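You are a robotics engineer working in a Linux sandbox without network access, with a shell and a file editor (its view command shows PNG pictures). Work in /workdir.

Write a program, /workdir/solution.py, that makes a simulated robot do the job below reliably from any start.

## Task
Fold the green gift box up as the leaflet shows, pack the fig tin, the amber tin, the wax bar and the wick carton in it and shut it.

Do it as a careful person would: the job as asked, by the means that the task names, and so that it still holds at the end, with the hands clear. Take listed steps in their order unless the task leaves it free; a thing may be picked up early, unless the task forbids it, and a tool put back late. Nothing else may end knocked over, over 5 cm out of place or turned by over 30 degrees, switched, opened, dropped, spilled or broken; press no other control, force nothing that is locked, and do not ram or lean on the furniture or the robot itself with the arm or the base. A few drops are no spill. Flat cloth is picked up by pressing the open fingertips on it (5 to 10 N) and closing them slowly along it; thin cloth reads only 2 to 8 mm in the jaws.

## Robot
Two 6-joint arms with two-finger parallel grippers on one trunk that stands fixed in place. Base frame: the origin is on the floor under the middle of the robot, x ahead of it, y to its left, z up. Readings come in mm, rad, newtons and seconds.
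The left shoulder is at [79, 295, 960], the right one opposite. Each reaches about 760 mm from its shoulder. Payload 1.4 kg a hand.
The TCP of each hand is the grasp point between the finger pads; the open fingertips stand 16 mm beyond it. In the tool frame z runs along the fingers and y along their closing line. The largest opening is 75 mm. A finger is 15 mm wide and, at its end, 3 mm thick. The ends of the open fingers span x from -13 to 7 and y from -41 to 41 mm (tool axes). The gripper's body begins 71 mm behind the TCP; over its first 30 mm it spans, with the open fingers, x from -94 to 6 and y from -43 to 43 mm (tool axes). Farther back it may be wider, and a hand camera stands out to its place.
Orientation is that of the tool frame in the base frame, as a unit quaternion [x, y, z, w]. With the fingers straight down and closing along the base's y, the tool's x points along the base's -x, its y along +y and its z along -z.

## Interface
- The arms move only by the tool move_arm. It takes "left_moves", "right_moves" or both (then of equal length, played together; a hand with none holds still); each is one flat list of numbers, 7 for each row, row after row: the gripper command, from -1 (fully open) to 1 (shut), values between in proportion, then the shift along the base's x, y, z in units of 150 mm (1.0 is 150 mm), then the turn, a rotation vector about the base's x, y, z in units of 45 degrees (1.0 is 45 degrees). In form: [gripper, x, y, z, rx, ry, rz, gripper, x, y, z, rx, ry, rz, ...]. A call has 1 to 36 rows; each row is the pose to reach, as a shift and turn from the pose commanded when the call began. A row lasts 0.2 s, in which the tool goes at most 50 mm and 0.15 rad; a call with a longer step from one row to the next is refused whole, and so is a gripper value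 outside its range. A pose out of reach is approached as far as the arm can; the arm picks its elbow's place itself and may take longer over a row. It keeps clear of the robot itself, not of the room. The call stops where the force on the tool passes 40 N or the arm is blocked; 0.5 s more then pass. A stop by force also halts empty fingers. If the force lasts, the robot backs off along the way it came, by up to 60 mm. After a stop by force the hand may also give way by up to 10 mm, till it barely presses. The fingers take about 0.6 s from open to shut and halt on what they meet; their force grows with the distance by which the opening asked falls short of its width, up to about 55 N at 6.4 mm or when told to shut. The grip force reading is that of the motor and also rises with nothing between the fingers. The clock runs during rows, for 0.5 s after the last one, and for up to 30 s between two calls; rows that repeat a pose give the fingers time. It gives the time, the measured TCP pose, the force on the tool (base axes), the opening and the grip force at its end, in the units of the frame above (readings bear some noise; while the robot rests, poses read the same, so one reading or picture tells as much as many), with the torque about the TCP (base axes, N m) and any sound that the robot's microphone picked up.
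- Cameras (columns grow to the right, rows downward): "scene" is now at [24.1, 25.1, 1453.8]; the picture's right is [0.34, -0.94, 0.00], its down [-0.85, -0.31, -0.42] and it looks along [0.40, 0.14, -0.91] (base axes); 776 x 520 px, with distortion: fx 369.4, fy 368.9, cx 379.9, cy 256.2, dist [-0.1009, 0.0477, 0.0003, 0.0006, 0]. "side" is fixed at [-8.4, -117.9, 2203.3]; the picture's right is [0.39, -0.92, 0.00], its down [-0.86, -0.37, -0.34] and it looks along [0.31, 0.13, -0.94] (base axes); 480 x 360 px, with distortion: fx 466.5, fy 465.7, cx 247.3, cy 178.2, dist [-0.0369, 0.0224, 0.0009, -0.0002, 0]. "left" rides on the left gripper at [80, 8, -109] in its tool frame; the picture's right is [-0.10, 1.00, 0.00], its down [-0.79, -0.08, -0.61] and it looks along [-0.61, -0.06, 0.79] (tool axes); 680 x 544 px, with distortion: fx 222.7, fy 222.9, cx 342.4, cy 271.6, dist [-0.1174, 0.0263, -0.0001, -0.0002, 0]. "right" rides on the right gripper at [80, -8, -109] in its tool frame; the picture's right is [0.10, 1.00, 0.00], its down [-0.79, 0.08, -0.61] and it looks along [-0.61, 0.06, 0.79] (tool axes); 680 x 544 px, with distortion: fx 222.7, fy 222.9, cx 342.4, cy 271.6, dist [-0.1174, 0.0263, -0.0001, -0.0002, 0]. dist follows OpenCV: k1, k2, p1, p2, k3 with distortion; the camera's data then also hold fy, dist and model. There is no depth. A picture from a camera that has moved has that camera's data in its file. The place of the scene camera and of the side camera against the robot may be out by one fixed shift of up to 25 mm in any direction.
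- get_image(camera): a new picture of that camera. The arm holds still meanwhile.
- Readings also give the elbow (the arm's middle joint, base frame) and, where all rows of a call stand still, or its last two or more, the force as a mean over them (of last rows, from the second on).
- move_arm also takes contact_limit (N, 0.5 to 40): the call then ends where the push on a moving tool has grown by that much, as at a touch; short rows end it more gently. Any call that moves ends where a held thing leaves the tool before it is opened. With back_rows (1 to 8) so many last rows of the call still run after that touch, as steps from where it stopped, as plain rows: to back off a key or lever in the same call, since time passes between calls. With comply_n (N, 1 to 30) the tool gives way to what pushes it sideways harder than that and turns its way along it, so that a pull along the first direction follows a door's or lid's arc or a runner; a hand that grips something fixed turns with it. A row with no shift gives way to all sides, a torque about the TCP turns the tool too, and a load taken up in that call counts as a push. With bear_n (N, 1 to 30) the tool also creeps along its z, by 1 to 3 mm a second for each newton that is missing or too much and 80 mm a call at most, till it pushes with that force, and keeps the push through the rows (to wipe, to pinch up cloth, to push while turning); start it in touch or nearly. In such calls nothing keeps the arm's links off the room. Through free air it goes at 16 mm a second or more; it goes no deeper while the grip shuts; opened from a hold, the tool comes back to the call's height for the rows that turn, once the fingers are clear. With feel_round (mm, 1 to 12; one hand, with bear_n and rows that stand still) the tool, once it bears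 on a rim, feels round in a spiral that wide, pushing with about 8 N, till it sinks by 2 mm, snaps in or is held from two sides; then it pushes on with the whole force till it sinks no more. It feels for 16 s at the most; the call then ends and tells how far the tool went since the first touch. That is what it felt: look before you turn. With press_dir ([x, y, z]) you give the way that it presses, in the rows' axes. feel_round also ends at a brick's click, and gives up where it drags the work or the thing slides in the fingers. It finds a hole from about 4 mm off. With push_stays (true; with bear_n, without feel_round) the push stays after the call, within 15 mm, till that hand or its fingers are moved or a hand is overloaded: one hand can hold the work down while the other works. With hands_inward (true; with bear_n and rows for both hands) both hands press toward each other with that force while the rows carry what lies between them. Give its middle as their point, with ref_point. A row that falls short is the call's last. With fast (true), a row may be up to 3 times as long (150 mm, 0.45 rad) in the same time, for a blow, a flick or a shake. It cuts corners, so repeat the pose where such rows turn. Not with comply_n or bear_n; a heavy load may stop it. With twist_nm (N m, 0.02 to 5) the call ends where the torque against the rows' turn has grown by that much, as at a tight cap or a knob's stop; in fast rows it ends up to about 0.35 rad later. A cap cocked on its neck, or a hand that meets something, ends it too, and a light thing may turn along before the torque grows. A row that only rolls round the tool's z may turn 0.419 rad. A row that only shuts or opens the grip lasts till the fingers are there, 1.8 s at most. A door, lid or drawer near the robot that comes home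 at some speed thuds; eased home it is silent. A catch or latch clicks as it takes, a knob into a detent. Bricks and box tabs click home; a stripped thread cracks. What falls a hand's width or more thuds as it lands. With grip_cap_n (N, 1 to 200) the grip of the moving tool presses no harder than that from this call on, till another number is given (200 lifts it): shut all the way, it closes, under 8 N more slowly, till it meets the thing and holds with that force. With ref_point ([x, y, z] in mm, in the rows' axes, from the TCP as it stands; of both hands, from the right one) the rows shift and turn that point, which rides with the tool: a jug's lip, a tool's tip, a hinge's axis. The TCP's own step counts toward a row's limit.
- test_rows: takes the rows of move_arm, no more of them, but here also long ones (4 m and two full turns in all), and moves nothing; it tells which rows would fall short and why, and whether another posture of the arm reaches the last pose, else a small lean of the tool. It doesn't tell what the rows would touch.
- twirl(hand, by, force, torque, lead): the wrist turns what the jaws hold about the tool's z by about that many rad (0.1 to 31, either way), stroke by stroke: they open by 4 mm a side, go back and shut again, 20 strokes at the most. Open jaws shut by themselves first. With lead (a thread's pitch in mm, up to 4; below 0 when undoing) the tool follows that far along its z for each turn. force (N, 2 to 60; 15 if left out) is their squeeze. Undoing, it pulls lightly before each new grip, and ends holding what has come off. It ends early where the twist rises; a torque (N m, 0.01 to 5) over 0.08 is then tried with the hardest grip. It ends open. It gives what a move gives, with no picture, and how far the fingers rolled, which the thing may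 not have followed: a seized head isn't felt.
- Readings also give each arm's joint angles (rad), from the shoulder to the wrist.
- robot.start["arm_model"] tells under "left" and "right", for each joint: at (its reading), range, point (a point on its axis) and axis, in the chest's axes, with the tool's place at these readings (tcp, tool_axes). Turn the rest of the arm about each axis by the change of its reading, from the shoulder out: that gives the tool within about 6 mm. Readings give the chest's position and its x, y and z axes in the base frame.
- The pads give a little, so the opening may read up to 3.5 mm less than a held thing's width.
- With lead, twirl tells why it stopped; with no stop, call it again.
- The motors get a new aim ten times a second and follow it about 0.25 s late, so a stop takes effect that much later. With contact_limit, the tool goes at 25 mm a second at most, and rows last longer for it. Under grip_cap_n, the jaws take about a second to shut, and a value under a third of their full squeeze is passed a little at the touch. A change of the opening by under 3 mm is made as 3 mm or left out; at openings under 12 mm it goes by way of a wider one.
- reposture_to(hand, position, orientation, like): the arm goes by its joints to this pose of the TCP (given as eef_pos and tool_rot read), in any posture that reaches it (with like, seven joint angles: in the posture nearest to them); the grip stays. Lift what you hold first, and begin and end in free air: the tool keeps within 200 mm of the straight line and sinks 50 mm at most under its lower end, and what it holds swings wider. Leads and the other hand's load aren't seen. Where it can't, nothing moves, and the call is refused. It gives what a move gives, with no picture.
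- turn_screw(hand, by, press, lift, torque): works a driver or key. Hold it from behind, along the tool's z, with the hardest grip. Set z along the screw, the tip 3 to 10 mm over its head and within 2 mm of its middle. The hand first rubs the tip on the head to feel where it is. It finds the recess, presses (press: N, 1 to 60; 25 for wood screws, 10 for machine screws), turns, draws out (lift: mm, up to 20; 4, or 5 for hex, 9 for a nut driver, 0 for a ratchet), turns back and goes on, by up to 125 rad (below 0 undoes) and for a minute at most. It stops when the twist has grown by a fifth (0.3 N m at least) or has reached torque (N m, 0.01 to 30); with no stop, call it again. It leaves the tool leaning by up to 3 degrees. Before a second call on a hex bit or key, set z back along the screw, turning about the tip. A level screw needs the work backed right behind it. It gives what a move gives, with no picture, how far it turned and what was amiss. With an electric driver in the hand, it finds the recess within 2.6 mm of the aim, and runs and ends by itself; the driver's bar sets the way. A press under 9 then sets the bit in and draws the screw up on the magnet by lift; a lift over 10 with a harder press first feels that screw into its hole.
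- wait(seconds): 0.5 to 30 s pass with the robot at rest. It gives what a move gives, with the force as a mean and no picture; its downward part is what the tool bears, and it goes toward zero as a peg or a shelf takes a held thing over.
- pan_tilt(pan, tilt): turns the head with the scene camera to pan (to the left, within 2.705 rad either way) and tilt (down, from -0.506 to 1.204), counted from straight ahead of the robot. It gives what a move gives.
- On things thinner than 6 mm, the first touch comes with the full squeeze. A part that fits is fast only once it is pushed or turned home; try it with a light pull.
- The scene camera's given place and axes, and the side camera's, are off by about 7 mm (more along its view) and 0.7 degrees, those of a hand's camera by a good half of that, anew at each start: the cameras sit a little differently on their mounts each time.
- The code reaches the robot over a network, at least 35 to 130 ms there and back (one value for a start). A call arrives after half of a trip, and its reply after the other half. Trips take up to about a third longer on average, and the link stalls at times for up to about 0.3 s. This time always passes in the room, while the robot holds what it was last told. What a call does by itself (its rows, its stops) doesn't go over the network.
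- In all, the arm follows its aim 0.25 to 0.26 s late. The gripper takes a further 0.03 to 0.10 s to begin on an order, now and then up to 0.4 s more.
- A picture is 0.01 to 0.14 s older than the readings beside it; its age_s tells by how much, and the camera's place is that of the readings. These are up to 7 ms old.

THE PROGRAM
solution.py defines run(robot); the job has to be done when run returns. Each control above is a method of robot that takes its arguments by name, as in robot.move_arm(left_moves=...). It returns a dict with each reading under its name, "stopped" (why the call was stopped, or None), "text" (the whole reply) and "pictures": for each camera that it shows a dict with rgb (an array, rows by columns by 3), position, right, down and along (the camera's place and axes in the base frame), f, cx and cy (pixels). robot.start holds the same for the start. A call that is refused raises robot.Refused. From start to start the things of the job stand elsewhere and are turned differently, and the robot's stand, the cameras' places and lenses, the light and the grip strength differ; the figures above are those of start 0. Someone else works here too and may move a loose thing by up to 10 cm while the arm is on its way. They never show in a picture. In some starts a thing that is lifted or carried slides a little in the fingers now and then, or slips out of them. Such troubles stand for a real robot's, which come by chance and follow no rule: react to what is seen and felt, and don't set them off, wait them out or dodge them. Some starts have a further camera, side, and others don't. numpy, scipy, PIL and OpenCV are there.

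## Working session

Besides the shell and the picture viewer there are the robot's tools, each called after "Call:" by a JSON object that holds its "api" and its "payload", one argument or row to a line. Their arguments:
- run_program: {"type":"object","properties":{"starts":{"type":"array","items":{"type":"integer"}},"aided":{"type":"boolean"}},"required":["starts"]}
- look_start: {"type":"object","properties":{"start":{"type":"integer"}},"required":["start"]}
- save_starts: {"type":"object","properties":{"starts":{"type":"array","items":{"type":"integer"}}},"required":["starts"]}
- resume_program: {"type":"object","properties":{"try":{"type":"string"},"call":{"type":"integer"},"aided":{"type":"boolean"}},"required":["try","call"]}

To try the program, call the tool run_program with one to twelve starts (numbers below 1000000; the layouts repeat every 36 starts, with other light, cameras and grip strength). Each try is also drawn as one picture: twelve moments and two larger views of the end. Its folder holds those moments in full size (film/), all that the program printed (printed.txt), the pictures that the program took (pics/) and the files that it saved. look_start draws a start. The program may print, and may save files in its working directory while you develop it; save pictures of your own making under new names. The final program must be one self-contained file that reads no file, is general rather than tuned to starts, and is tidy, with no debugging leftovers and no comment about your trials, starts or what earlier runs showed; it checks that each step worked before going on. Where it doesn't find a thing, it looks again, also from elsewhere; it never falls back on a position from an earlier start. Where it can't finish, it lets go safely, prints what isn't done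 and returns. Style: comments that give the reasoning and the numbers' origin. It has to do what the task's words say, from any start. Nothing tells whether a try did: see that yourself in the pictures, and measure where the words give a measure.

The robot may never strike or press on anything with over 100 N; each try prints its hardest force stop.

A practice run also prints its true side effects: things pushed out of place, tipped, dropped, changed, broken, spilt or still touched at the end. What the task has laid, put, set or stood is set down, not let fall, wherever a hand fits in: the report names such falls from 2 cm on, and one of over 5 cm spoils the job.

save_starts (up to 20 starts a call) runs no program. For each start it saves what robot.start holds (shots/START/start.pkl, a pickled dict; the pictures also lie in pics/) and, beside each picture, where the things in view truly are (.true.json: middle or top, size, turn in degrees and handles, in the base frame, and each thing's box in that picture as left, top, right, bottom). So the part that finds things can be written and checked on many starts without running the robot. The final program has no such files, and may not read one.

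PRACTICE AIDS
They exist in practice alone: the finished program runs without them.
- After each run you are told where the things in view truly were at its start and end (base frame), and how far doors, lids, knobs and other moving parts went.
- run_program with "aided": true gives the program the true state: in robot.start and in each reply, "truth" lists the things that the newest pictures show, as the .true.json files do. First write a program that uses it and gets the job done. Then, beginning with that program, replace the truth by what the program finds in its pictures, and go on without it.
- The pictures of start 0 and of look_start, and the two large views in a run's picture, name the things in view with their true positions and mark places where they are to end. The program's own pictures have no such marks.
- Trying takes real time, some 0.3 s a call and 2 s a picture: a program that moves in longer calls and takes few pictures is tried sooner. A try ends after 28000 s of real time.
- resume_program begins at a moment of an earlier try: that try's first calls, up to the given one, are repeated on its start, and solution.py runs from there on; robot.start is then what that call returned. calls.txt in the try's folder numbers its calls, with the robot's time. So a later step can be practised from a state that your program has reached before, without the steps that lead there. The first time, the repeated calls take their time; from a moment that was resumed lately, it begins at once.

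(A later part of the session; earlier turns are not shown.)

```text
truly, at the end (base frame, mm): green gift box middle [373.0, 12.0, 741.0], turned -180.0 degrees; fig tin middle [333.0, 36.0, 752.0], turned 42.0 degrees; green gift box inside top [373.0, 10.0, 742.0], turned -180.0 degrees; amber tin middle [330.0, -18.0, 752.0], turned -70.0 degrees; wax bar middle [421.0, 12.0, 751.0], turned -90.0 degrees; wick carton middle [377.0, 10.0, 751.0], turned 91.0 degrees; green gift box wall top middle [372.0, 75.0, 790.0], turned to 88.3 degrees (shut 90.0, open 0.0); green gift box front wall middle [372.0, 77.0, 766.0], turned to 89.4 degrees (shut 90.0, open 0.0); green gift box inner wall middle [372.0, 71.0, 766.0], turned to 90.8 degrees (shut 90.0, open 0.0); green gift box lid flap middle [372.0, 68.0, 765.0], turned to 86.3 degrees (shut 90.0, open 0.0); green gift box left front ear middle [429.0, 75.0, 766.0], turned to 89.6 degrees (shut 90.0, open 0.0); green gift box right front ear middle [315.0, 74.0, 766.0], turned to 89.6 degrees (shut 90.0, open 0.0); green gift box back wall middle [373.0, -55.0, 766.0], turned to 88.7 degrees (shut 90.0, open 0.0); green gift box right back ear middle [313.0, -52.0, 766.0], turned to 89.5 degrees (shut 90.0, open 0.0); green gift box left back ear middle [433.0, -50.0, 766.0], turned to 91.1 degrees (shut 90.0, open 0.0); green gift box lid middle [373.0, 6.0, 787.0], turned to 93.7 degrees (shut 90.0, open 0.0)
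truly, parts that move: green gift box right side turns from 90 (shut) to 0 (open) degrees: 0 at the start, 0 to 160.4 on the way, 89.5 at the end; green gift box right front ear turns from 90 (shut) to 0 (open) degrees: -0 at the start, -73.5 to 172 on the way, 89.6 at the end; green gift box right back ear turns from 90 (shut) to 0 (open) degrees: 0 at the start, -73.4 to 172 on the way, 89.5 at the end; green gift box left front ear turns from 90 (shut) to 0 (open) degrees: -0 at the start, -32.2 to 169.6 on the way, 89.6 at the end; green gift box left side turns from 90 (shut) to 0 (open) degrees: 0 at the start, 0 to 149.4 on the way, 89.1 at the end; green gift box front wall turns from 90 (shut) to 0 (open) degrees: -0 at the start, -0 to 90.6 on the way, 89.4 at the end; green gift box wall top turns from 90 (shut) to 0 (open) degrees: -0 at the start, -0 to 99.9 on the way, 88.3 at the end; green gift box inner wall turns from 90 (shut) to 0 (open) degrees: -0 at the start, -0 to 108 on the way, 90.8 at the end

start 20: the program ran to its end; ended at 769 s after 417 calls; force stops 0; side effects: none; picture: runs/114_start20/film.png
truly, at the start (base frame, mm): green gift box middle [323.0, 45.0, 741.0], turned -106.0 degrees; fig tin middle [428.0, -287.0, 749.0], turned 23.0 degrees; green gift box inside top [325.0, 45.0, 742.0], turned -106.0 degrees; amber tin middle [287.0, -215.0, 749.0], turned -62.0 degrees; wax bar middle [255.0, 285.0, 749.0], turned 102.0 degrees; wick carton middle [428.0, 251.0, 749.0], turned 115.0 degrees; green gift box left side middle [353.0, 152.0, 741.0], turned to -0.0 degrees (shut 90.0, open 0.0); green gift box right side middle [293.0, -62.0, 741.0], turned to 0.0 degrees (shut 90.0, open 0.0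); green gift box left front ear middle [265.0, 176.0, 741.0], turned to -0.0 degrees (shut 90.0, open 0.0); green gift box right back ear middle [380.0, -85.0, 741.0], turned to 0.0 degrees (shut 90.0, open 0.0); green gift box left back ear middle [439.0, 127.0, 741.0], turned to 0.0 degrees (shut 90.0, open 0.0); green gift box right front ear middle [205.0, -36.0, 741.0], turned to -0.0 degrees (shut 90.0, open 0.0); green gift box right lid wing middle [468.0, -100.0, 741.0], turned to 0.0 degrees (shut 90.0, open 0.0); green gift box front wall middle [237.0, 69.0, 741.0], turned to -0.0 degrees (shut 90.0, open 0.0); green gift box wall top middle [211.0, 77.0, 741.0], turned to -0.0 degrees (shut 90.0, open 0.0); green gift box back wall middle [410.0, 21.0, 741.0], turned to -0.0 degrees (shut 90.0, open 0.0)
truly, at the end (base frame, mm): green gift box middle [376.0, 24.0, 741.0], turned -176.0 degrees; fig tin middle [334.0, 48.0, 752.0], turned 106.0 degrees; green gift box inside top [377.0, 22.0, 742.0], turned -176.0 degrees; amber tin middle [338.0, -11.0, 752.0], turned 40.0 degrees; wax bar middle [424.0, 26.0, 751.0], turned 95.0 degrees; wick carton middle [382.0, 22.0, 751.0], turned 94.0 degrees; green gift box wall top middle [372.0, 87.0, 790.0], turned to 88.4 degrees (shut 90.0, open 0.0); green gift box front wall middle [372.0, 90.0, 766.0], turned to 89.4 degrees (shut 90.0, open 0.0); green gift box inner wall middle [372.0, 83.0, 766.0], turned to 90.7 degrees (shut 90.0, open 0.0); green gift box lid flap middle [373.0, 79.0, 763.0], turned to 84.5 degrees (shut 90.0, open 0.0); green gift box right front ear middle [315.0, 83.0, 765.0], turned to 89.6 degrees (shut 90.0, open 0.0); green gift box left front ear middle [429.0, 91.0,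 766.0], turned to 89.6 degrees (shut 90.0, open 0.0); green gift box back wall middle [381.0, -42.0, 766.0], turned to 87.7 degrees (shut 90.0, open 0.0); green gift box right back ear middle [322.0, -43.0, 765.0], turned to 89.6 degrees (shut 90.0, open 0.0); green gift box left back ear middle [440.0, -35.0, 765.0], turned to 89.8 degrees (shut 90.0, open 0.0); green gift box lid middle [377.0, 18.0, 787.0], turned to 95.2 degrees (shut 90.0, open 0.0)
truly, parts that move: green gift box left side turns from 90 (shut) to 0 (open) degrees: -0 at the start, -0 to 158.9 on the way, 89.6 at the end; green gift box right side turns from 90 (shut) to 0 (open) degrees: 0 at the start, 0 to 156.3 on the way, 90.5 at the end; green gift box left front ear turns from 90 (shut) to 0 (open) degrees: -0 at the start, -65.9 to 172 on the way, 89.6 at the end; green gift box right back ear turns from 90 (shut) to 0 (open) degrees: 0 at the start, -57.5 to 170.8 on the way, 89.6 at the end; green gift box left back ear turns from 90 (shut) to 0 (open) degrees: 0 at the start, -65.8 to 172 on the way, 89.8 at the end; green gift box right front ear turns from 90 (shut) to 0 (open) degrees: -0 at the start, -57.6 to 172 on the way, 89.6 at the end; green gift box right lid wing turns from 90 (shut) to 0 (open) degrees: 0 at the start, 0 to 172 on the way, 93.7 at the end; green gift box front wall turns from 90 (shut) to 0 (open) degrees: -0 at the start, -0 to 90.6 on the way, 89.4 at the end
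pack the fig tin: stopped in row 9 (right hand): the held thing left the tool; the commanded pose is now the measured one

start 21: the program ran to its end; ended at 847 s after 454 calls; force stops 1, the hardest at 40 N; side effects: none; picture: runs/114_start21/film.png
truly, at the start (base frame, mm): green gift box middle [395.0, 60.0, 741.0], turned -103.0 degrees; fig tin middle [237.0, -218.0, 749.0], turned 19.0 degrees; green gift box inside top [397.0, 60.0, 743.0], turned -103.0 degrees; amber tin middle [343.0, -295.0, 749.0], turned 112.0 degrees; wax bar middle [300.0, 270.0, 749.0], turned 77.0 degrees; wick carton middle [402.0, 315.0, 749.0], turned -119.0 degrees; green gift box wall top middle [281.0, 87.0, 741.0], turned to 0.0 degrees (shut 90.0, open 0.0); green gift box front wall middle [308.0, 81.0, 741.0], turned to -0.0 degrees (shut 90.0, open 0.0); green gift box inner wall middle [255.0, 93.0, 741.0], turned to 0.0 degrees (shut 90.0, open 0.0); green gift box left front ear middle [331.0, 189.0, 741.0], turned to -0.0 degrees (shut 90.0, open 0.0); green gift box right side middle [370.0, -47.0, 741.0], turned to -0.0 degrees (shut 90.0, open 0.0); green gift box right front ear middle [281.0, -26.0, 741.0], turned to 0.0 degrees (shut 90.0, open 0.0); green gift box left side middle [420.0, 168.0, 741.0], turned to -0.0 degrees (shut 90.0, open 0.0); green gift box right back ear middle [457.0, -67.0, 741.0], turned to 0.0 degrees (shut 90.0, open 0.0); green gift box back wall middle [483.0, 40.0, 741.0], turned to 0.0 degrees (shut 90.0, open 0.0); green gift box left back ear middle [507.0, 148.0, 741.0], turned to 0.0 degrees (shut 90.0, open 0.0)
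truly, at the end (base frame, mm): green gift box middle [306.0, 42.0, 741.0], turned -172.0 degrees; fig tin middle [253.0, -277.0, 749.0], turned -11.0 degrees; green gift box inside top [307.0, 41.0, 742.0], turned -172.0 degrees; amber tin middle [343.0, -295.0, 749.0], turned 112.0 degrees; wax bar middle [243.0, 320.0, 749.0], turned 75.0 degrees; wick carton middle [423.0, 324.0, 749.0], turned 105.0 degrees; green gift box lid flap middle [338.0, -187.0, 818.0], turned to 54.2 degrees (shut 90.0, open 0.0); green gift box lid middle [330.0, -126.0, 776.0], turned to 5.8 degrees (shut 90.0, open 0.0); green gift box left lid wing middle [409.0, -111.0, 794.0], turned to 95.7 degrees (shut 90.0, open 0.0); green gift box right lid wing middle [249.0, -133.0, 795.0], turned to 94.3 degrees (shut 90.0, open 0.0); green gift box wall top middle [298.0, 105.0, 790.0], turned to 88.3 degrees (shut 90.0, open 0.0); green gift box left front ear middle [354.0, 112.0, 766.0], turned to 89.6 degrees (shut 90.0, open 0.0); green gift box front wall middle [297.0, 108.0, 766.0], turned to 89.4 degrees (shut 90.0, open 0.0); green gift box inner wall middle [298.0, 101.0, 766.0], turned to 90.8 degrees (shut 90.0, open 0.0); green gift box right front ear middle [242.0, 97.0, 765.0], turned to 89.6 degrees (shut 90.0, open 0.0); green gift box left side middle [392.0, 54.0, 766.0], turned to 89.8 degrees (shut 90.0, open 0.0)
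truly, parts that move: green gift box wall top turns from 90 (shut) to 0 (open) degrees: 0 at the start, 0 to 98.9 on the way, 88.3 at the end; green gift box front wall turns from 90 (shut) to 0 (open) degrees: -0 at the start, -0 to 90.6 on the way, 89.4 at the end; green gift box inner wall turns from 90 (shut) to 0 (open) degrees: 0 at the start, 0 to 109.1 on the way, 90.8 at the end; green gift box left front ear turns from 90 (shut) to 0 (open) degrees: -0 at the start, -75.6 to 172 on the way, 89.6 at the end; green gift box right side turns from 90 (shut) to 0 (open) degrees: -0 at the start, -0 to 160.7 on the way, 91.5 at the end; green gift box right front ear turns from 90 (shut) to 0 (open) degrees: 0 at the start, -74.5 to 171.9 on the way, 89.6 at the end; green gift box left side turns from 90 (shut) to 0 (open) degrees: -0 at the start, -0 to 161.1 on the way, 89.8 at the end; green gift box right back ear turns from 90 (shut) to 0 (open) degrees: 0 at the start, -74.5 to 169.6 on the way, 90.8 at the end
fold and lock the front wall: stopped in row 5 (right hand): the force on the tool passed its limit at 40 N (the readings are from after the stop); the commanded pose is now the measured one
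pack the fig tin: the fig tin is not where it was
pack the fig tin: the fig tin is not where it was
pack the fig tin: the fig tin is not where it was
pack the fig tin: the fig tin is not where it was
pack the fig tin: the fig tin is not where it was
pack the fig tin: the fig tin is not where it was

start 22: the program ran to its end; ended at 770 s after 401 calls; force stops 0; side effects: none; picture: runs/114_start22/film.png
truly, at the start (base frame, mm): green gift box middle [306.0, 27.0, 741.0], turned -98.0 degrees; fig tin middle [315.0, -177.0, 749.0], turned 168.0 degrees; green gift box inside top [308.0, 27.0, 742.0], turned -98.0 degrees; amber tin middle [424.0, -188.0, 749.0], turned 153.0 degrees; wax bar middle [254.0, 294.0, 749.0], turned 92.0 degrees; wick carton middle [406.0, 246.0, 749.0], turned -48.0 degrees; green gift box left side middle [322.0, 137.0, 741.0], turned to -0.0 degrees (shut 90.0, open 0.0); green gift box right side middle [291.0, -83.0, 741.0], turned to 0.0 degrees (shut 90.0, open 0.0); green gift box left front ear middle [231.0, 149.0, 741.0], turned to -0.0 degrees (shut 90.0, open 0.0); green gift box left back ear middle [410.0, 124.0, 741.0], turned to 0.0 degrees (shut 90.0, open 0.0); green gift box right back ear middle [379.0, -95.0, 741.0], turned to 0.0 degrees (shut 90.0, open 0.0); green gift box right front ear middle [200.0, -69.0, 741.0], turned to -0.0 degrees (shut 90.0, open 0.0); green gift box back wall middle [395.0, 14.0, 741.0], turned to -0.0 degrees (shut 90.0, open 0.0); green gift box right lid wing middle [469.0, -98.0, 741.0], turned to 0.0 degrees (shut 90.0, open 0.0); green gift box left lid wing middle [497.0, 102.0, 741.0], turned to 0.0 degrees (shut 90.0, open 0.0); green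 gift box front wall middle [217.0, 40.0, 741.0], turned to -0.0 degrees (shut 90.0, open 0.0)
truly, at the end (base frame, mm): green gift box middle [339.0, 12.0, 741.0], turned 179.0 degrees; fig tin middle [298.0, 36.0, 752.0], turned 153.0 degrees; green gift box inside top [339.0, 11.0, 742.0], turned 179.0 degrees; amber tin middle [297.0, -17.0, 752.0], turned 99.0 degrees; wax bar middle [391.0, 11.0, 751.0], turned -92.0 degrees; wick carton middle [346.0, 11.0, 751.0], turned -90.0 degrees; green gift box wall top middle [340.0, 75.0, 790.0], turned to 88.4 degrees (shut 90.0, open 0.0); green gift box front wall middle [340.0, 78.0, 766.0], turned to 89.4 degrees (shut 90.0, open 0.0); green gift box left front ear middle [397.0, 75.0, 766.0], turned to 89.6 degrees (shut 90.0, open 0.0); green gift box inner wall middle [340.0, 72.0, 766.0], turned to 90.7 degrees (shut 90.0, open 0.0); green gift box lid flap middle [340.0, 68.0, 765.0], turned to 85.5 degrees (shut 90.0, open 0.0); green gift box right front ear middle [283.0, 76.0, 766.0], turned to 89.6 degrees (shut 90.0, open 0.0); green gift box back wall middle [339.0, -54.0, 766.0], turned to 87.6 degrees (shut 90.0, open 0.0); green gift box left back ear middle [398.0, -51.0, 765.0], turned to 90.0 degrees (shut 90.0, open 0.0); green gift box right back ear middle [279.0, -50.0, 766.0], turned to 90.1 degrees (shut 90.0, open 0.0); green gift box lid middle [339.0, 6.0, 788.0], turned to 94.3 degrees (shut 90.0, open 0.0)
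truly, parts that move: green gift box left side turns from 90 (shut) to 0 (open) degrees: -0 at the start, -0 to 159.9 on the way, 89.6 at the end; green gift box right side turns from 90 (shut) to 0 (open) degrees: 0 at the start, 0 to 160.4 on the way, 89.6 at the end; green gift box left front ear turns from 90 (shut) to 0 (open) degrees: -0 at the start, -72 to 172 on the way, 89.6 at the end; green gift box left back ear turns from 90 (shut) to 0 (open) degrees: 0 at the start, -71.9 to 170.7 on the way, 90 at the end; green gift box right back ear turns from 90 (shut) to 0 (open) degrees: 0 at the start, -73.7 to 171.2 on the way, 90.1 at the end; green gift box right front ear turns from 90 (shut) to 0 (open) degrees: -0 at the start, -73.8 to 172 on the way, 89.6 at the end; green gift box back wall turns from 90 (shut) to 0 (open) degrees: -0 at the start, -0.3 to 90.6 on the way, 87.6 at the end; green gift box right lid wing turns from 90 (shut) to 0 (open) degrees: 0 at the start, 0 to 172 on the way, 94 at the end

start 23: the program ran to its end; ended at 733 s after 395 calls; force stops 0; side effects: none; picture: runs/114_start23/film.png
truly, at the start (base frame, mm): green gift box middle [373.0, 77.0, 741.0], turned -109.0 degrees; fig tin middle [315.0, -168.0, 749.0], turned 158.0 degrees; green gift box inside top [374.0, 77.0, 742.0], turned -109.0 degrees; amber tin middle [454.0, -184.0, 749.0], turned -106.0 degrees; wax bar middle [316.0, 431.0, 749.0], turned 122.0 degrees; wick carton middle [377.0, 311.0, 749.0], turned 47.0 degrees; green gift box left front ear middle [323.0, 212.0, 741.0], turned to -0.0 degrees (shut 90.0, open 0.0); green gift box right front ear middle [250.0, 4.0, 741.0], turned to -0.0 degrees (shut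 90.0, open 0.0); green gift box right side middle [336.0, -27.0, 741.0], turned to -0.0 degrees (shut 90.0, open 0.0); green gift box left side middle [410.0, 181.0, 741.0], turned to -0.0 degrees (shut 90.0, open 0.0); green gift box front wall middle [288.0, 107.0, 741.0], turned to -0.0 degrees (shut 90.0, open 0.0); green gift box wall top middle [263.0, 116.0, 741.0], turned to -0.0 degrees (shut 90.0, open 0.0); green gift box inner wall middle [237.0, 125.0, 741.0], turned to -0.0 degrees (shut 90.0, open 0.0); green gift box right back ear middle [421.0, -57.0, 741.0], turned to 0.0 degrees (shut 90.0, open 0.0); green gift box left back ear middle [494.0, 151.0, 741.0], turned to 0.0 degrees (shut 90.0, open 0.0); green gift box back wall middle [458.0, 47.0, 741.0], turned to -0.0 degrees (shut 90.0, open 0.0)
truly, at the end (base frame, mm): green gift box middle [342.0, 34.0, 741.0], turned -166.0 degrees; fig tin middle [295.0, 50.0, 752.0], turned 24.0 degrees; green gift box inside top [343.0, 33.0, 742.0], turned -166.0 degrees; amber tin middle [308.0, -5.0, 752.0], turned -118.0 degrees; wax bar middle [389.0, 45.0, 751.0], turned 104.0 degrees; wick carton middle [346.0, 34.0, 751.0], turned -76.0 degrees; green gift box wall top middle [328.0, 96.0, 790.0], turned to 88.4 degrees (shut 90.0, open 0.0); green gift box left front ear middle [383.0, 109.0, 766.0], turned to 89.6 degrees (shut 90.0, open 0.0); green gift box front wall middle [327.0, 98.0, 766.0], turned to 89.4 degrees (shut 90.0, open 0.0); green gift box inner wall middle [328.0, 92.0, 766.0], turned to 90.7 degrees (shut 90.0, open 0.0); green gift box lid flap middle [329.0, 88.0, 769.0], turned to 86.8 degrees (shut 90.0, open 0.0); green gift box right front ear middle [272.0,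 82.0, 766.0], turned to 89.6 degrees (shut 90.0, open 0.0); green gift box left lid wing middle [421.0, 50.0, 771.0], turned to 96.6 degrees (shut 90.0, open 0.0); green gift box left side middle [426.0, 54.0, 766.0], turned to 89.5 degrees (shut 90.0, open 0.0); green gift box lid middle [344.0, 28.0, 789.0], turned to 93.0 degrees (shut 90.0, open 0.0); green gift box right back ear middle [299.0, -41.0, 766.0], turned to 89.9 degrees (shut 90.0, open 0.0)
truly, parts that move: green gift box left front ear turns from 90 (shut) to 0 (open) degrees: -0 at the start, -36.1 to 172 on the way, 89.6 at the end; green gift box right front ear turns from 90 (shut) to 0 (open) degrees: -0 at the start, -60.3 to 172 on the way, 89.6 at the end; green gift box right side turns from 90 (shut) to 0 (open) degrees: -0 at the start, -0 to 157 on the way, 89.5 at the end; green gift box left side turns from 90 (shut) to 0 (open) degrees: -0 at the start, -0 to 150.4 on the way, 89.5 at the end; green gift box front wall turns from 90 (shut) to 0 (open) degrees: -0 at the start, -0 to 90.6 on the way, 89.4 at the end; green gift box wall top turns from 90 (shut) to 0 (open) degrees: -0 at the start, -0 to 100.2 on the way, 88.4 at the end; green gift box inner wall turns from 90 (shut) to 0 (open) degrees: -0 at the start, -0 to 107.8 on the way, 90.7 at the end; green gift box right back ear turns from 90 (shut) to 0 (open) degrees: 0 at the start, -60.3 to 171.9 on the way, 89.9 at the end
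put the wick carton aside: the wick carton is not where it was
pack the wax bar: the wax bar is not where it was
```

```bash
cd /workdir; ./R 114
```

```text
== runs/114_start11 END OK
BLOCKED stopped in row 6 (right hand): the held thing left the tool; t; TRY put the amber tin aside 1 call 121; 
FINAL fw=89 wt=88 iw=91 bw=88 rw=94 lw=96 l=93 f=87 [-28 -45 11] [34 -44 11] [2 48 10] [1 6 10] calls 413 1601s
== runs/114_start12 END OK
FINAL bw=88 fw=89 lw=97 wt=89 l=94 iw=90 f=86 rw=96 [-22 -42 11] [31 -44 11] [2 49 10] [3 5 10] calls 380 1566s
== runs/114_start13 END OK
BLOCKED the fig tin is not where it was; TRY pack the fig tin 1 call 313; 
FINAL fw=89 wt=90 iw=90 bw=88 rw=93 lw=96 l=94 f=85 [-26 -41 11] [35 -42 11] [8 49 10] [4 5 10] calls 401 1591s
== runs/114_start15 END Unfinished could not shut the lid
TRY pack the wax bar 1 call 343; TRY shut the lid 1 call 405; TRY shut the lid 2 call 441; 
FINAL fw=89 wt=87 iw=92 bw=87 lw=95 l=87 f=91 rw=94 [-32 -42 11] [29 -43 11] [-1 47 10] [13 3 10] calls 480 1754s
== runs/114_start17 END OK
FINAL iw=91 wt=88 fw=89 bw=88 lw=97 l=94 rw=94 f=86 [-28 -43 11] [33 -44 11] [-0 48 10] [-0 5 10] calls 395 1579s
== runs/114_start19 END OK
TRY pack the fig tin 1 call 346; 
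FINAL fw=89 wt=88 iw=91 bw=89 rw=94 l=94 lw=95 f=86 [-24 -40 11] [30 -43 11] [0 48 10] [2 4 10] calls 434 1680s
== runs/114_start20 END OK
TRY pack the fig tin 1 call 306; BLOCKED stopped in row 9 (right hand): the held thing left the tool; t; TRY pack the fig tin 2 call 316; TRY pack the amber tin 1 call 341; 
FINAL rw=94 fw=89 wt=88 bw=88 l=95 iw=91 lw=95 f=84 [-27 -40 11] [32 -40 11] [1 48 10] [2 6 10] calls 417 1568s
== runs/114_start21 END Unfinished could not pack the fig tin
BLOCKED stopped in row 5 (right hand): the force on the tool passed it; TRY fold and lock the front wall 1 call 207; TRY fold and lock the front wall 2 call 249; BLOCKED the fig tin is not where it was; TRY pack the fig tin 1 call 395; TRY pack the fig tin 2 call 408; BLOCKED the fig tin is not where it was; TRY pack the fig tin 3 call 416; TRY pack the fig tin 4 call 429; BLOCKED the fig tin is not where it was; TRY
FINAL wt=88 fw=89 iw=91 bw=15 rw=94 lw=96 l=6 f=54 [309 -97 8] [339 -10 8] [-284 -24 8] [-263 155 8] calls 454 1752s
== runs/114_start22 END OK
TRY fold the back wall 1 call 236; 
FINAL bw=88 rw=94 lw=95 fw=89 wt=88 iw=91 l=94 f=86 [-23 -41 11] [30 -41 11] [0 52 10] [1 7 10] calls 401 1647s
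== runs/114_start23 END OK
BLOCKED the wick carton is not where it was; BLOCKED the wax bar is not where it was; TRY pack the wax bar 1 call 332; 
FINAL fw=89 wt=88 iw=91 bw=88 rw=95 lw=97 l=93 f=87 [-27 -42 11] [30 -42 11] [1 48 10] [1 4 10] calls 395 1513s
```

```bash
cd /workdir; lg(){ awk "/$2/,/$3/" runs/$1/log.txt | sed 's/ w0.0 g[34].//; s/^ \. //' | grep -v STOP | cut -c1-${4:-115}; }; lg 114_start15 "TRY shut the lid 0" "TRY shut the lid 1" | tail -24; echo; lg 114_start15 "TRY shut the lid 1" "END" | grep -E "look|=>|TRY|l=" | cut -c1-110 | head -30
```

```text
391  r [42 -6 60] is [44 -10 54] F [1 -1 1] w65.6 g0  
392  l [-59 0 74] is [-57 -1 75] F [-3 -0 3]  f=92 l=66
392  r [42 -6 60] is [42 -9 56] F [3 -1 -0] w65.8 g0  
393  l [-49 0 71] is [-47 -1 71] F [-4 -0 2]  bw=89 f=112
393  r [42 -6 60] is [42 -9 56] F [4 -1 -0] w66.0 g0  
394  l [-50 -0 65] is [-48 -3 65] F [-1 -1 2]  f=114 l=70
394  r [40 -6 58] is [41 -9 54] F [4 -2 2] w65.6 g0  
395  l [-51 0 60] is [-49 -3 59] F [-2 -1 2]  l=74
395  r [38 -6 56] is [39 -9 52] F [5 -3 3] w65.6 g0  
396  l [-52 0 59] is [-50 -2 58] F [-2 -0 1]  bw=90 f=118
396  r [37 -6 53] is [37 -8 52] F [6 -3 4] w65.6 g0  
397  l [-53 0 59] is [-51 -3 56] F [-2 -1 0]  l=78
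397  r [36 -6 51] is [36 -8 52] F [6 -2 4] w65.6 g0  
398  l [-99 0 90] is [-99 -0 87] F [0 -0 -1]  bw=87 f=91 l=87 lbe=89 rbe=90
398  r [36 -6 51] is [41 -8 46] F [-0 0 4] w65.8 g0  
399  r [35 -6 48] is [38 -9 48] F [6 -3 6] w65.6 g0  bw=90 f=95 l=84
400  r [34 -6 44] is [38 -8 51] F [7 -3 10] w65.6 g0  
401  r [34 -6 44] is [38 -9 51] F [7 -2 14] w65.6 g0  
402  r [44 -6 69] is [45 -9 65] F [-4 4 -1] w65.6 g0  bw=87 f=92 l=85
403  r [284 29 115] is [284 25 111] F [-1 -2 -0] w65.6 g0  
404  l [-165 44 115] is [-163 44 113] F [0 -3 -0]  
   look 405 s  337/360  box [321 59] -88 off [-18 3 1] 0.7 lw=100(96) rw=95(95) bw=84(87) l=87(85) f=74(92) OFF
  => shut the lid False | lfe=90 ls=89 fw=89 lbe=89 wt=88 iw=91 bw=87 lw=96 rfe=90 rs=90 l=85 rbe=90 f=92 rw=95
TRY shut the lid 1 call 405

TRY shut the lid 1 call 405
   look 407 l  235/266 [1 1 -0] box [320 60] -88 off [-19 4 1] 0.7 f=74(92) OFF
408  l [-62 -0 22] is [-58 1 58] F [-3 1 25] w35.2 g0  f=90 iw=92 l=87
   look 411 r  288/299 [-2 -2 -0] box [321 58] -88 off [-19 5 1] -0.2 lw=100(95) f=74(90) OFF
416  l [-106 0 80] is [-105 -1 78] F [1 3 -1] w24.0 g0  f=92 l=85 BOX[340 61 741 -86 0]
   look 418 l  191/205 [6 5 1] box [319 63] -86 off [-21 2 1] -0.3 lw=100(95) bw=81(87) l=91(85) f=74(92) OFF
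   look 425 l  207/240 [-1 0 -1] box [319 63] -86 off [-21 2 1] -0.3 lw=100(95) bw=88(87) l=65(84) f=74(92) OF
431  l [-51 -0 61] is [-45 -3 64] F [1 -1 3]  l=87
435  r [35 -6 48] is [33 -11 48] F [4 -2 5] w65.8 g0  bw=90 f=95 l=84
438  r [44 -6 69] is [44 -8 66] F [-2 2 -1] w66.0 g0  bw=87 f=91 l=87
   look 441 s  307/326  box [321 65] -86 off [-19 1 1] 0.9 lw=90(95) rw=90(94) bw=85(87) l=89(87) f=90(91) 
  => shut the lid False | lfe=90 ls=89 fw=89 lbe=89 wt=87 iw=92 bw=87 lw=95 rfe=90 rs=90 l=87 rbe=90 f=91 rw=9
TRY shut the lid 2 call 441
   look 443 l  221/254 [2 0 -0] box [321 67] -86 off [-19 3 1] 0.8  
   look 447 s  261/265  box [322 63] -86 off [-19 2 1] 0.6  
   look 449 r  278/295 [1 -0 -0] box [322 63] -86 off [-19 2 1] 0.7  
453  l [-63 -0 22] is [-44 2 61] F [1 0 23] w23.6 g0  l=85
   look 456 l  191/206 [2 1 1] box [320 65] -86 off [-21 3 1] 0.1 bw=81(87) l=90(84) OFF
461  r [41 -6 60] is [44 -10 55] F [3 -3 2] w66.0 g0  l=84
   look 463 l  203/235 [-0 0 -0] box [320 65] -86 off [-21 3 1] 0.0 bw=88(87) l=65(84) f=90(92) OFF
469  l [-51 0 61] is [-44 -1 65] F [1 -0 3]  l=87
473  r [35 -6 48] is [33 -11 49] F [5 -3 5] w66.0 g0  bw=90 f=95 l=84
476  r [44 -6 69] is [46 -9 65] F [-2 2 -2] w66.0 g0  bw=87 f=91 l=87
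   look 479 s  309/325  box [322 67] -86 off [-19 2 1] 1.0 lw=90(95) rw=90(94) bw=85(87) l=88(87) f=90(91) 
  => shut the lid False | lfe=90 ls=89 fw=89 lbe=89 wt=87 iw=92 bw=87 lw=95 rfe=90 rs=90 l=87 rbe=90 f=91 rw=9
```

```bash
cd /workdir; lg(){ awk "/$2/,/$3/" runs/$1/log.txt | sed 's/ w0.0 g[34].//; s/^ \. //' | grep -v STOP | cut -c1-${4:-115}; }; lg 114_start21 "TRY pack the fig tin 0" "TRY pack the fig tin 3" | sed "s/\['stops so far[^]]*\]//" | head -44
```

```text
TRY pack the fig tin 0 call 388
389  r [256 -107 55] is [262 -111 51] F [-2 0 2] w71.6 g0  
   sight 390 fig tin 0.56 [244 -222 44] off [-8 -4] z 749.0 tilt 0
BLOCKED the fig tin is not where it was
391  r [262 -111 51] is [267 -115 47] F [-1 0 2] w75.0 g0  
392  r [267 7 162] is [267 -115 47] F [-2 1 1] w75.0 g0 ["right SHORT: row 1 (row 1: the arm would meet the robot's
   look 394 s  391/429  box [320 39] -83 off [14 -2 -2] -1.4  
   sight 395 fig tin 0.91 [243 -225 83] off [-8 -5] z 749.0 tilt 0
  => pack the fig tin False | wt=88 fw=89 iw=91 lfe=90 rs=92 rfe=90 ls=90 rbe=91 bw=16 lbe=91 rw=94 lw=96 l=6 f=54
TRY pack the fig tin 1 call 395
396  r [253 -108 55] is [255 -112 52] F [-1 -0 1] w71.9 g0  
   sight 397 fig tin 0.73 [241 -224 104] off [-9 -4] z 749.0 tilt 0
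398  r [252 -109 12] is [251 -112 9] F [2 -2 2] w71.9 g0  
399  r [252 -109 3] is [252 -112 3] F [1 -0 6] w71.9 g0  l=6
400  r [252 -109 3] is [251 -111 3] F [1 -0 5] w48.0 g13  
401  r [309 -97 105] is [313 -97 104] F [1 2 -0] w48.0 g13  
402  r [309 -97 14] is [311 -99 12] F [1 -0 1] w48.0 g13  
403  r [309 -97 3] is [310 -100 3] F [0 -1 4] w48.0 g12  
404  r [309 -97 4] is [308 -104 4] F [1 -1 -0] w63.9 g0  
405  r [309 -97 70] is [311 -96 69] F [0 -1 -2] w64.2 g0  
406  r [266 7 160] is [265 7 160] F [1 -6 -1] w64.2 g0  
   look 407 s  394/431  box [320 39] -83 off [14 -3 -2] -1.5  
   sight 408 fig tin 0.91 [259 -283 93] off [-8 -4] z 749.0 tilt 0
  => pack the fig tin False | wt=88 fw=89 iw=91 lfe=90 rs=92 rfe=90 ls=90 rbe=91 bw=15 lbe=91 rw=94 lw=96 l=6 f=54
TRY pack the fig tin 2 call 408
409  r [313 -97 55] is [313 -98 54] F [-1 0 1] w70.1 g0  
   sight 410 fig tin 0.89 [302 -244 60] off [-8 -2] z 749.0 tilt 0
BLOCKED the fig tin is not where it was
411  r [313 -98 54] is [313 -99 52] F [-1 0 2] w75.0 g0  
412  r [266 8 160] is [267 8 159] F [-1 -4 -1] w75.0 g0  
   look 413 s  384/419  box [320 39] -83 off [14 -3 -2] -1.4  
   sight 414 fig tin 0.78 [302 -247 178] off [-8 -5] z 749.0 tilt 0
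   sight 415 fig tin 0.00 
   sight 416 fig tin 0.98 [305 -243 1] off [-5 -1] z 749.0 tilt 0
  => pack the fig tin False | wt=88 fw=89 iw=91 lfe=90 rs=92 rfe=90 ls=90 rbe=91 bw=15 lbe=91 rw=94 lw=96 l=6 f=54
TRY pack the fig tin 3 call 416
```

```bash
cd /workdir; ls; ls new tmp | head -100; wc -l new/*.py; cat mk.sh; cat tmp/e.py; cat R S T F
```

```text
D
F
L
R
S
T
__pycache__
mk.sh
new
old1
pics
runs
shots
solution.py
src
start0
tmp
new:
a_geo.py
b_vis.py
b_wfind.py
c_rig.py
d_moves.py
dev.py
e_plan.py
f_steps.py

tmp:
a.png
an.py
b.png
d_old.py
dry.py
e.py
e_070.py
e_071.py
e_074.py
e_077.py
e_079.py
e_080.py
e_082.py
e_083.py
e_front.py
e_lib.py
e_lid.py
e_lock.py
e_pack.py
e_park.py
ed.py
fcal.py
geo.py
guard.py
kin0.py
lay.py
layouts.pkl
lib.py
log.txt
m.py
mont.py
mont0.png
mont1.png
mont2.png
o1.txt
o2.txt
outline.py
p1.py
p2.py
p3.py
p4.py
p5.py
s1.py
s2.py
t1.py
t10.py
t11.py
t12.py
t2.py
t20.py
t21.py
t22.py
t23.py
t24.py
t25.py
t3.py
t30.py
t31.py
t32.py
t33.py
t34.py
t35.py
t36.py
t37.py
t4.py
t5.py
t6.py
t7.py
t8.py
t9.py
tables.pkl
true.pkl
v.py
w.py
   255 new/a_geo.py
   229 new/b_vis.py
   159 new/b_wfind.py
   359 new/c_rig.py
   415 new/d_moves.py
   113 new/dev.py
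   120 new/e_plan.py
   548 new/f_steps.py
  2198 total
cd /workdir/new; cat a_geo.py b_vis.py b_wfind.py c_rig.py [def]_*.py dev.py ../tmp/e.py > /workdir/solution.py; cd ..; python -m py_compile solution.py
def run(robot): devrun(robot)
#!/bin/sh
# R run : short report of a batch
for d in runs/${1}_*; do echo "== $d $(grep -E '^END' $d/log.txt | cut -c1-110)"; grep -E "^(TRY.* [1-9] call|BLOCKED)" $d/log.txt | cut -c1-70 | awk '{printf "%s; ",$0} END{if(NR)print ""}' | cut -c1-${2:-420}; grep -oE "the [a-z ]+ leant on[^']*" $d/log.txt | sort | uniq -c | head -3; grep FINAL $d/log.txt | sed 's/[lr][fb]e=[0-9]* //g; s/[lr]s=[0-9]* //g' | cut -c1-170; done
#!/bin/sh
# S run : short summary of each start of a run
for d in /workdir/runs/${1}*; do echo "== $(basename $d)"; grep -E "^(PLAN|BLOCKED|END|FINAL|LIMIT|SAVED)|False|STOP|OFF|RAISED|NONE|thud|crack|File" $d/log.txt | grep -v "left the tool" | cut -c1-${2:-150} | awk '/^SAVED/{s=s" "$2":"$5;next}{print}END{print s}' | head -${3:-30}; done
#!/bin/sh
# T run from-pattern to-pattern [tail]
d=$(ls -d /workdir/runs/${1}* | tail -1); awk "/$2/,/$3/" $d/log.txt | sed 's/ w0.0 g[34].//; s/^ \. //' | cut -c1-${5:-105} | tail -${4:-30}
#!/bin/sh
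# F run [tail] [head] [try]
awk "/TRY fold and lock the front wall ${4:-0}/,/=> fold and lock/" $(ls -d runs/${1}* | tail -1)/log.txt | sed 's/ w0.0 g[34].//; s/^ \. //' | grep -v " r \[" | grep -v STOP | grep -v SOUND | cut -c1-125 | tail -${2:-24} | head -${3:-30}
```

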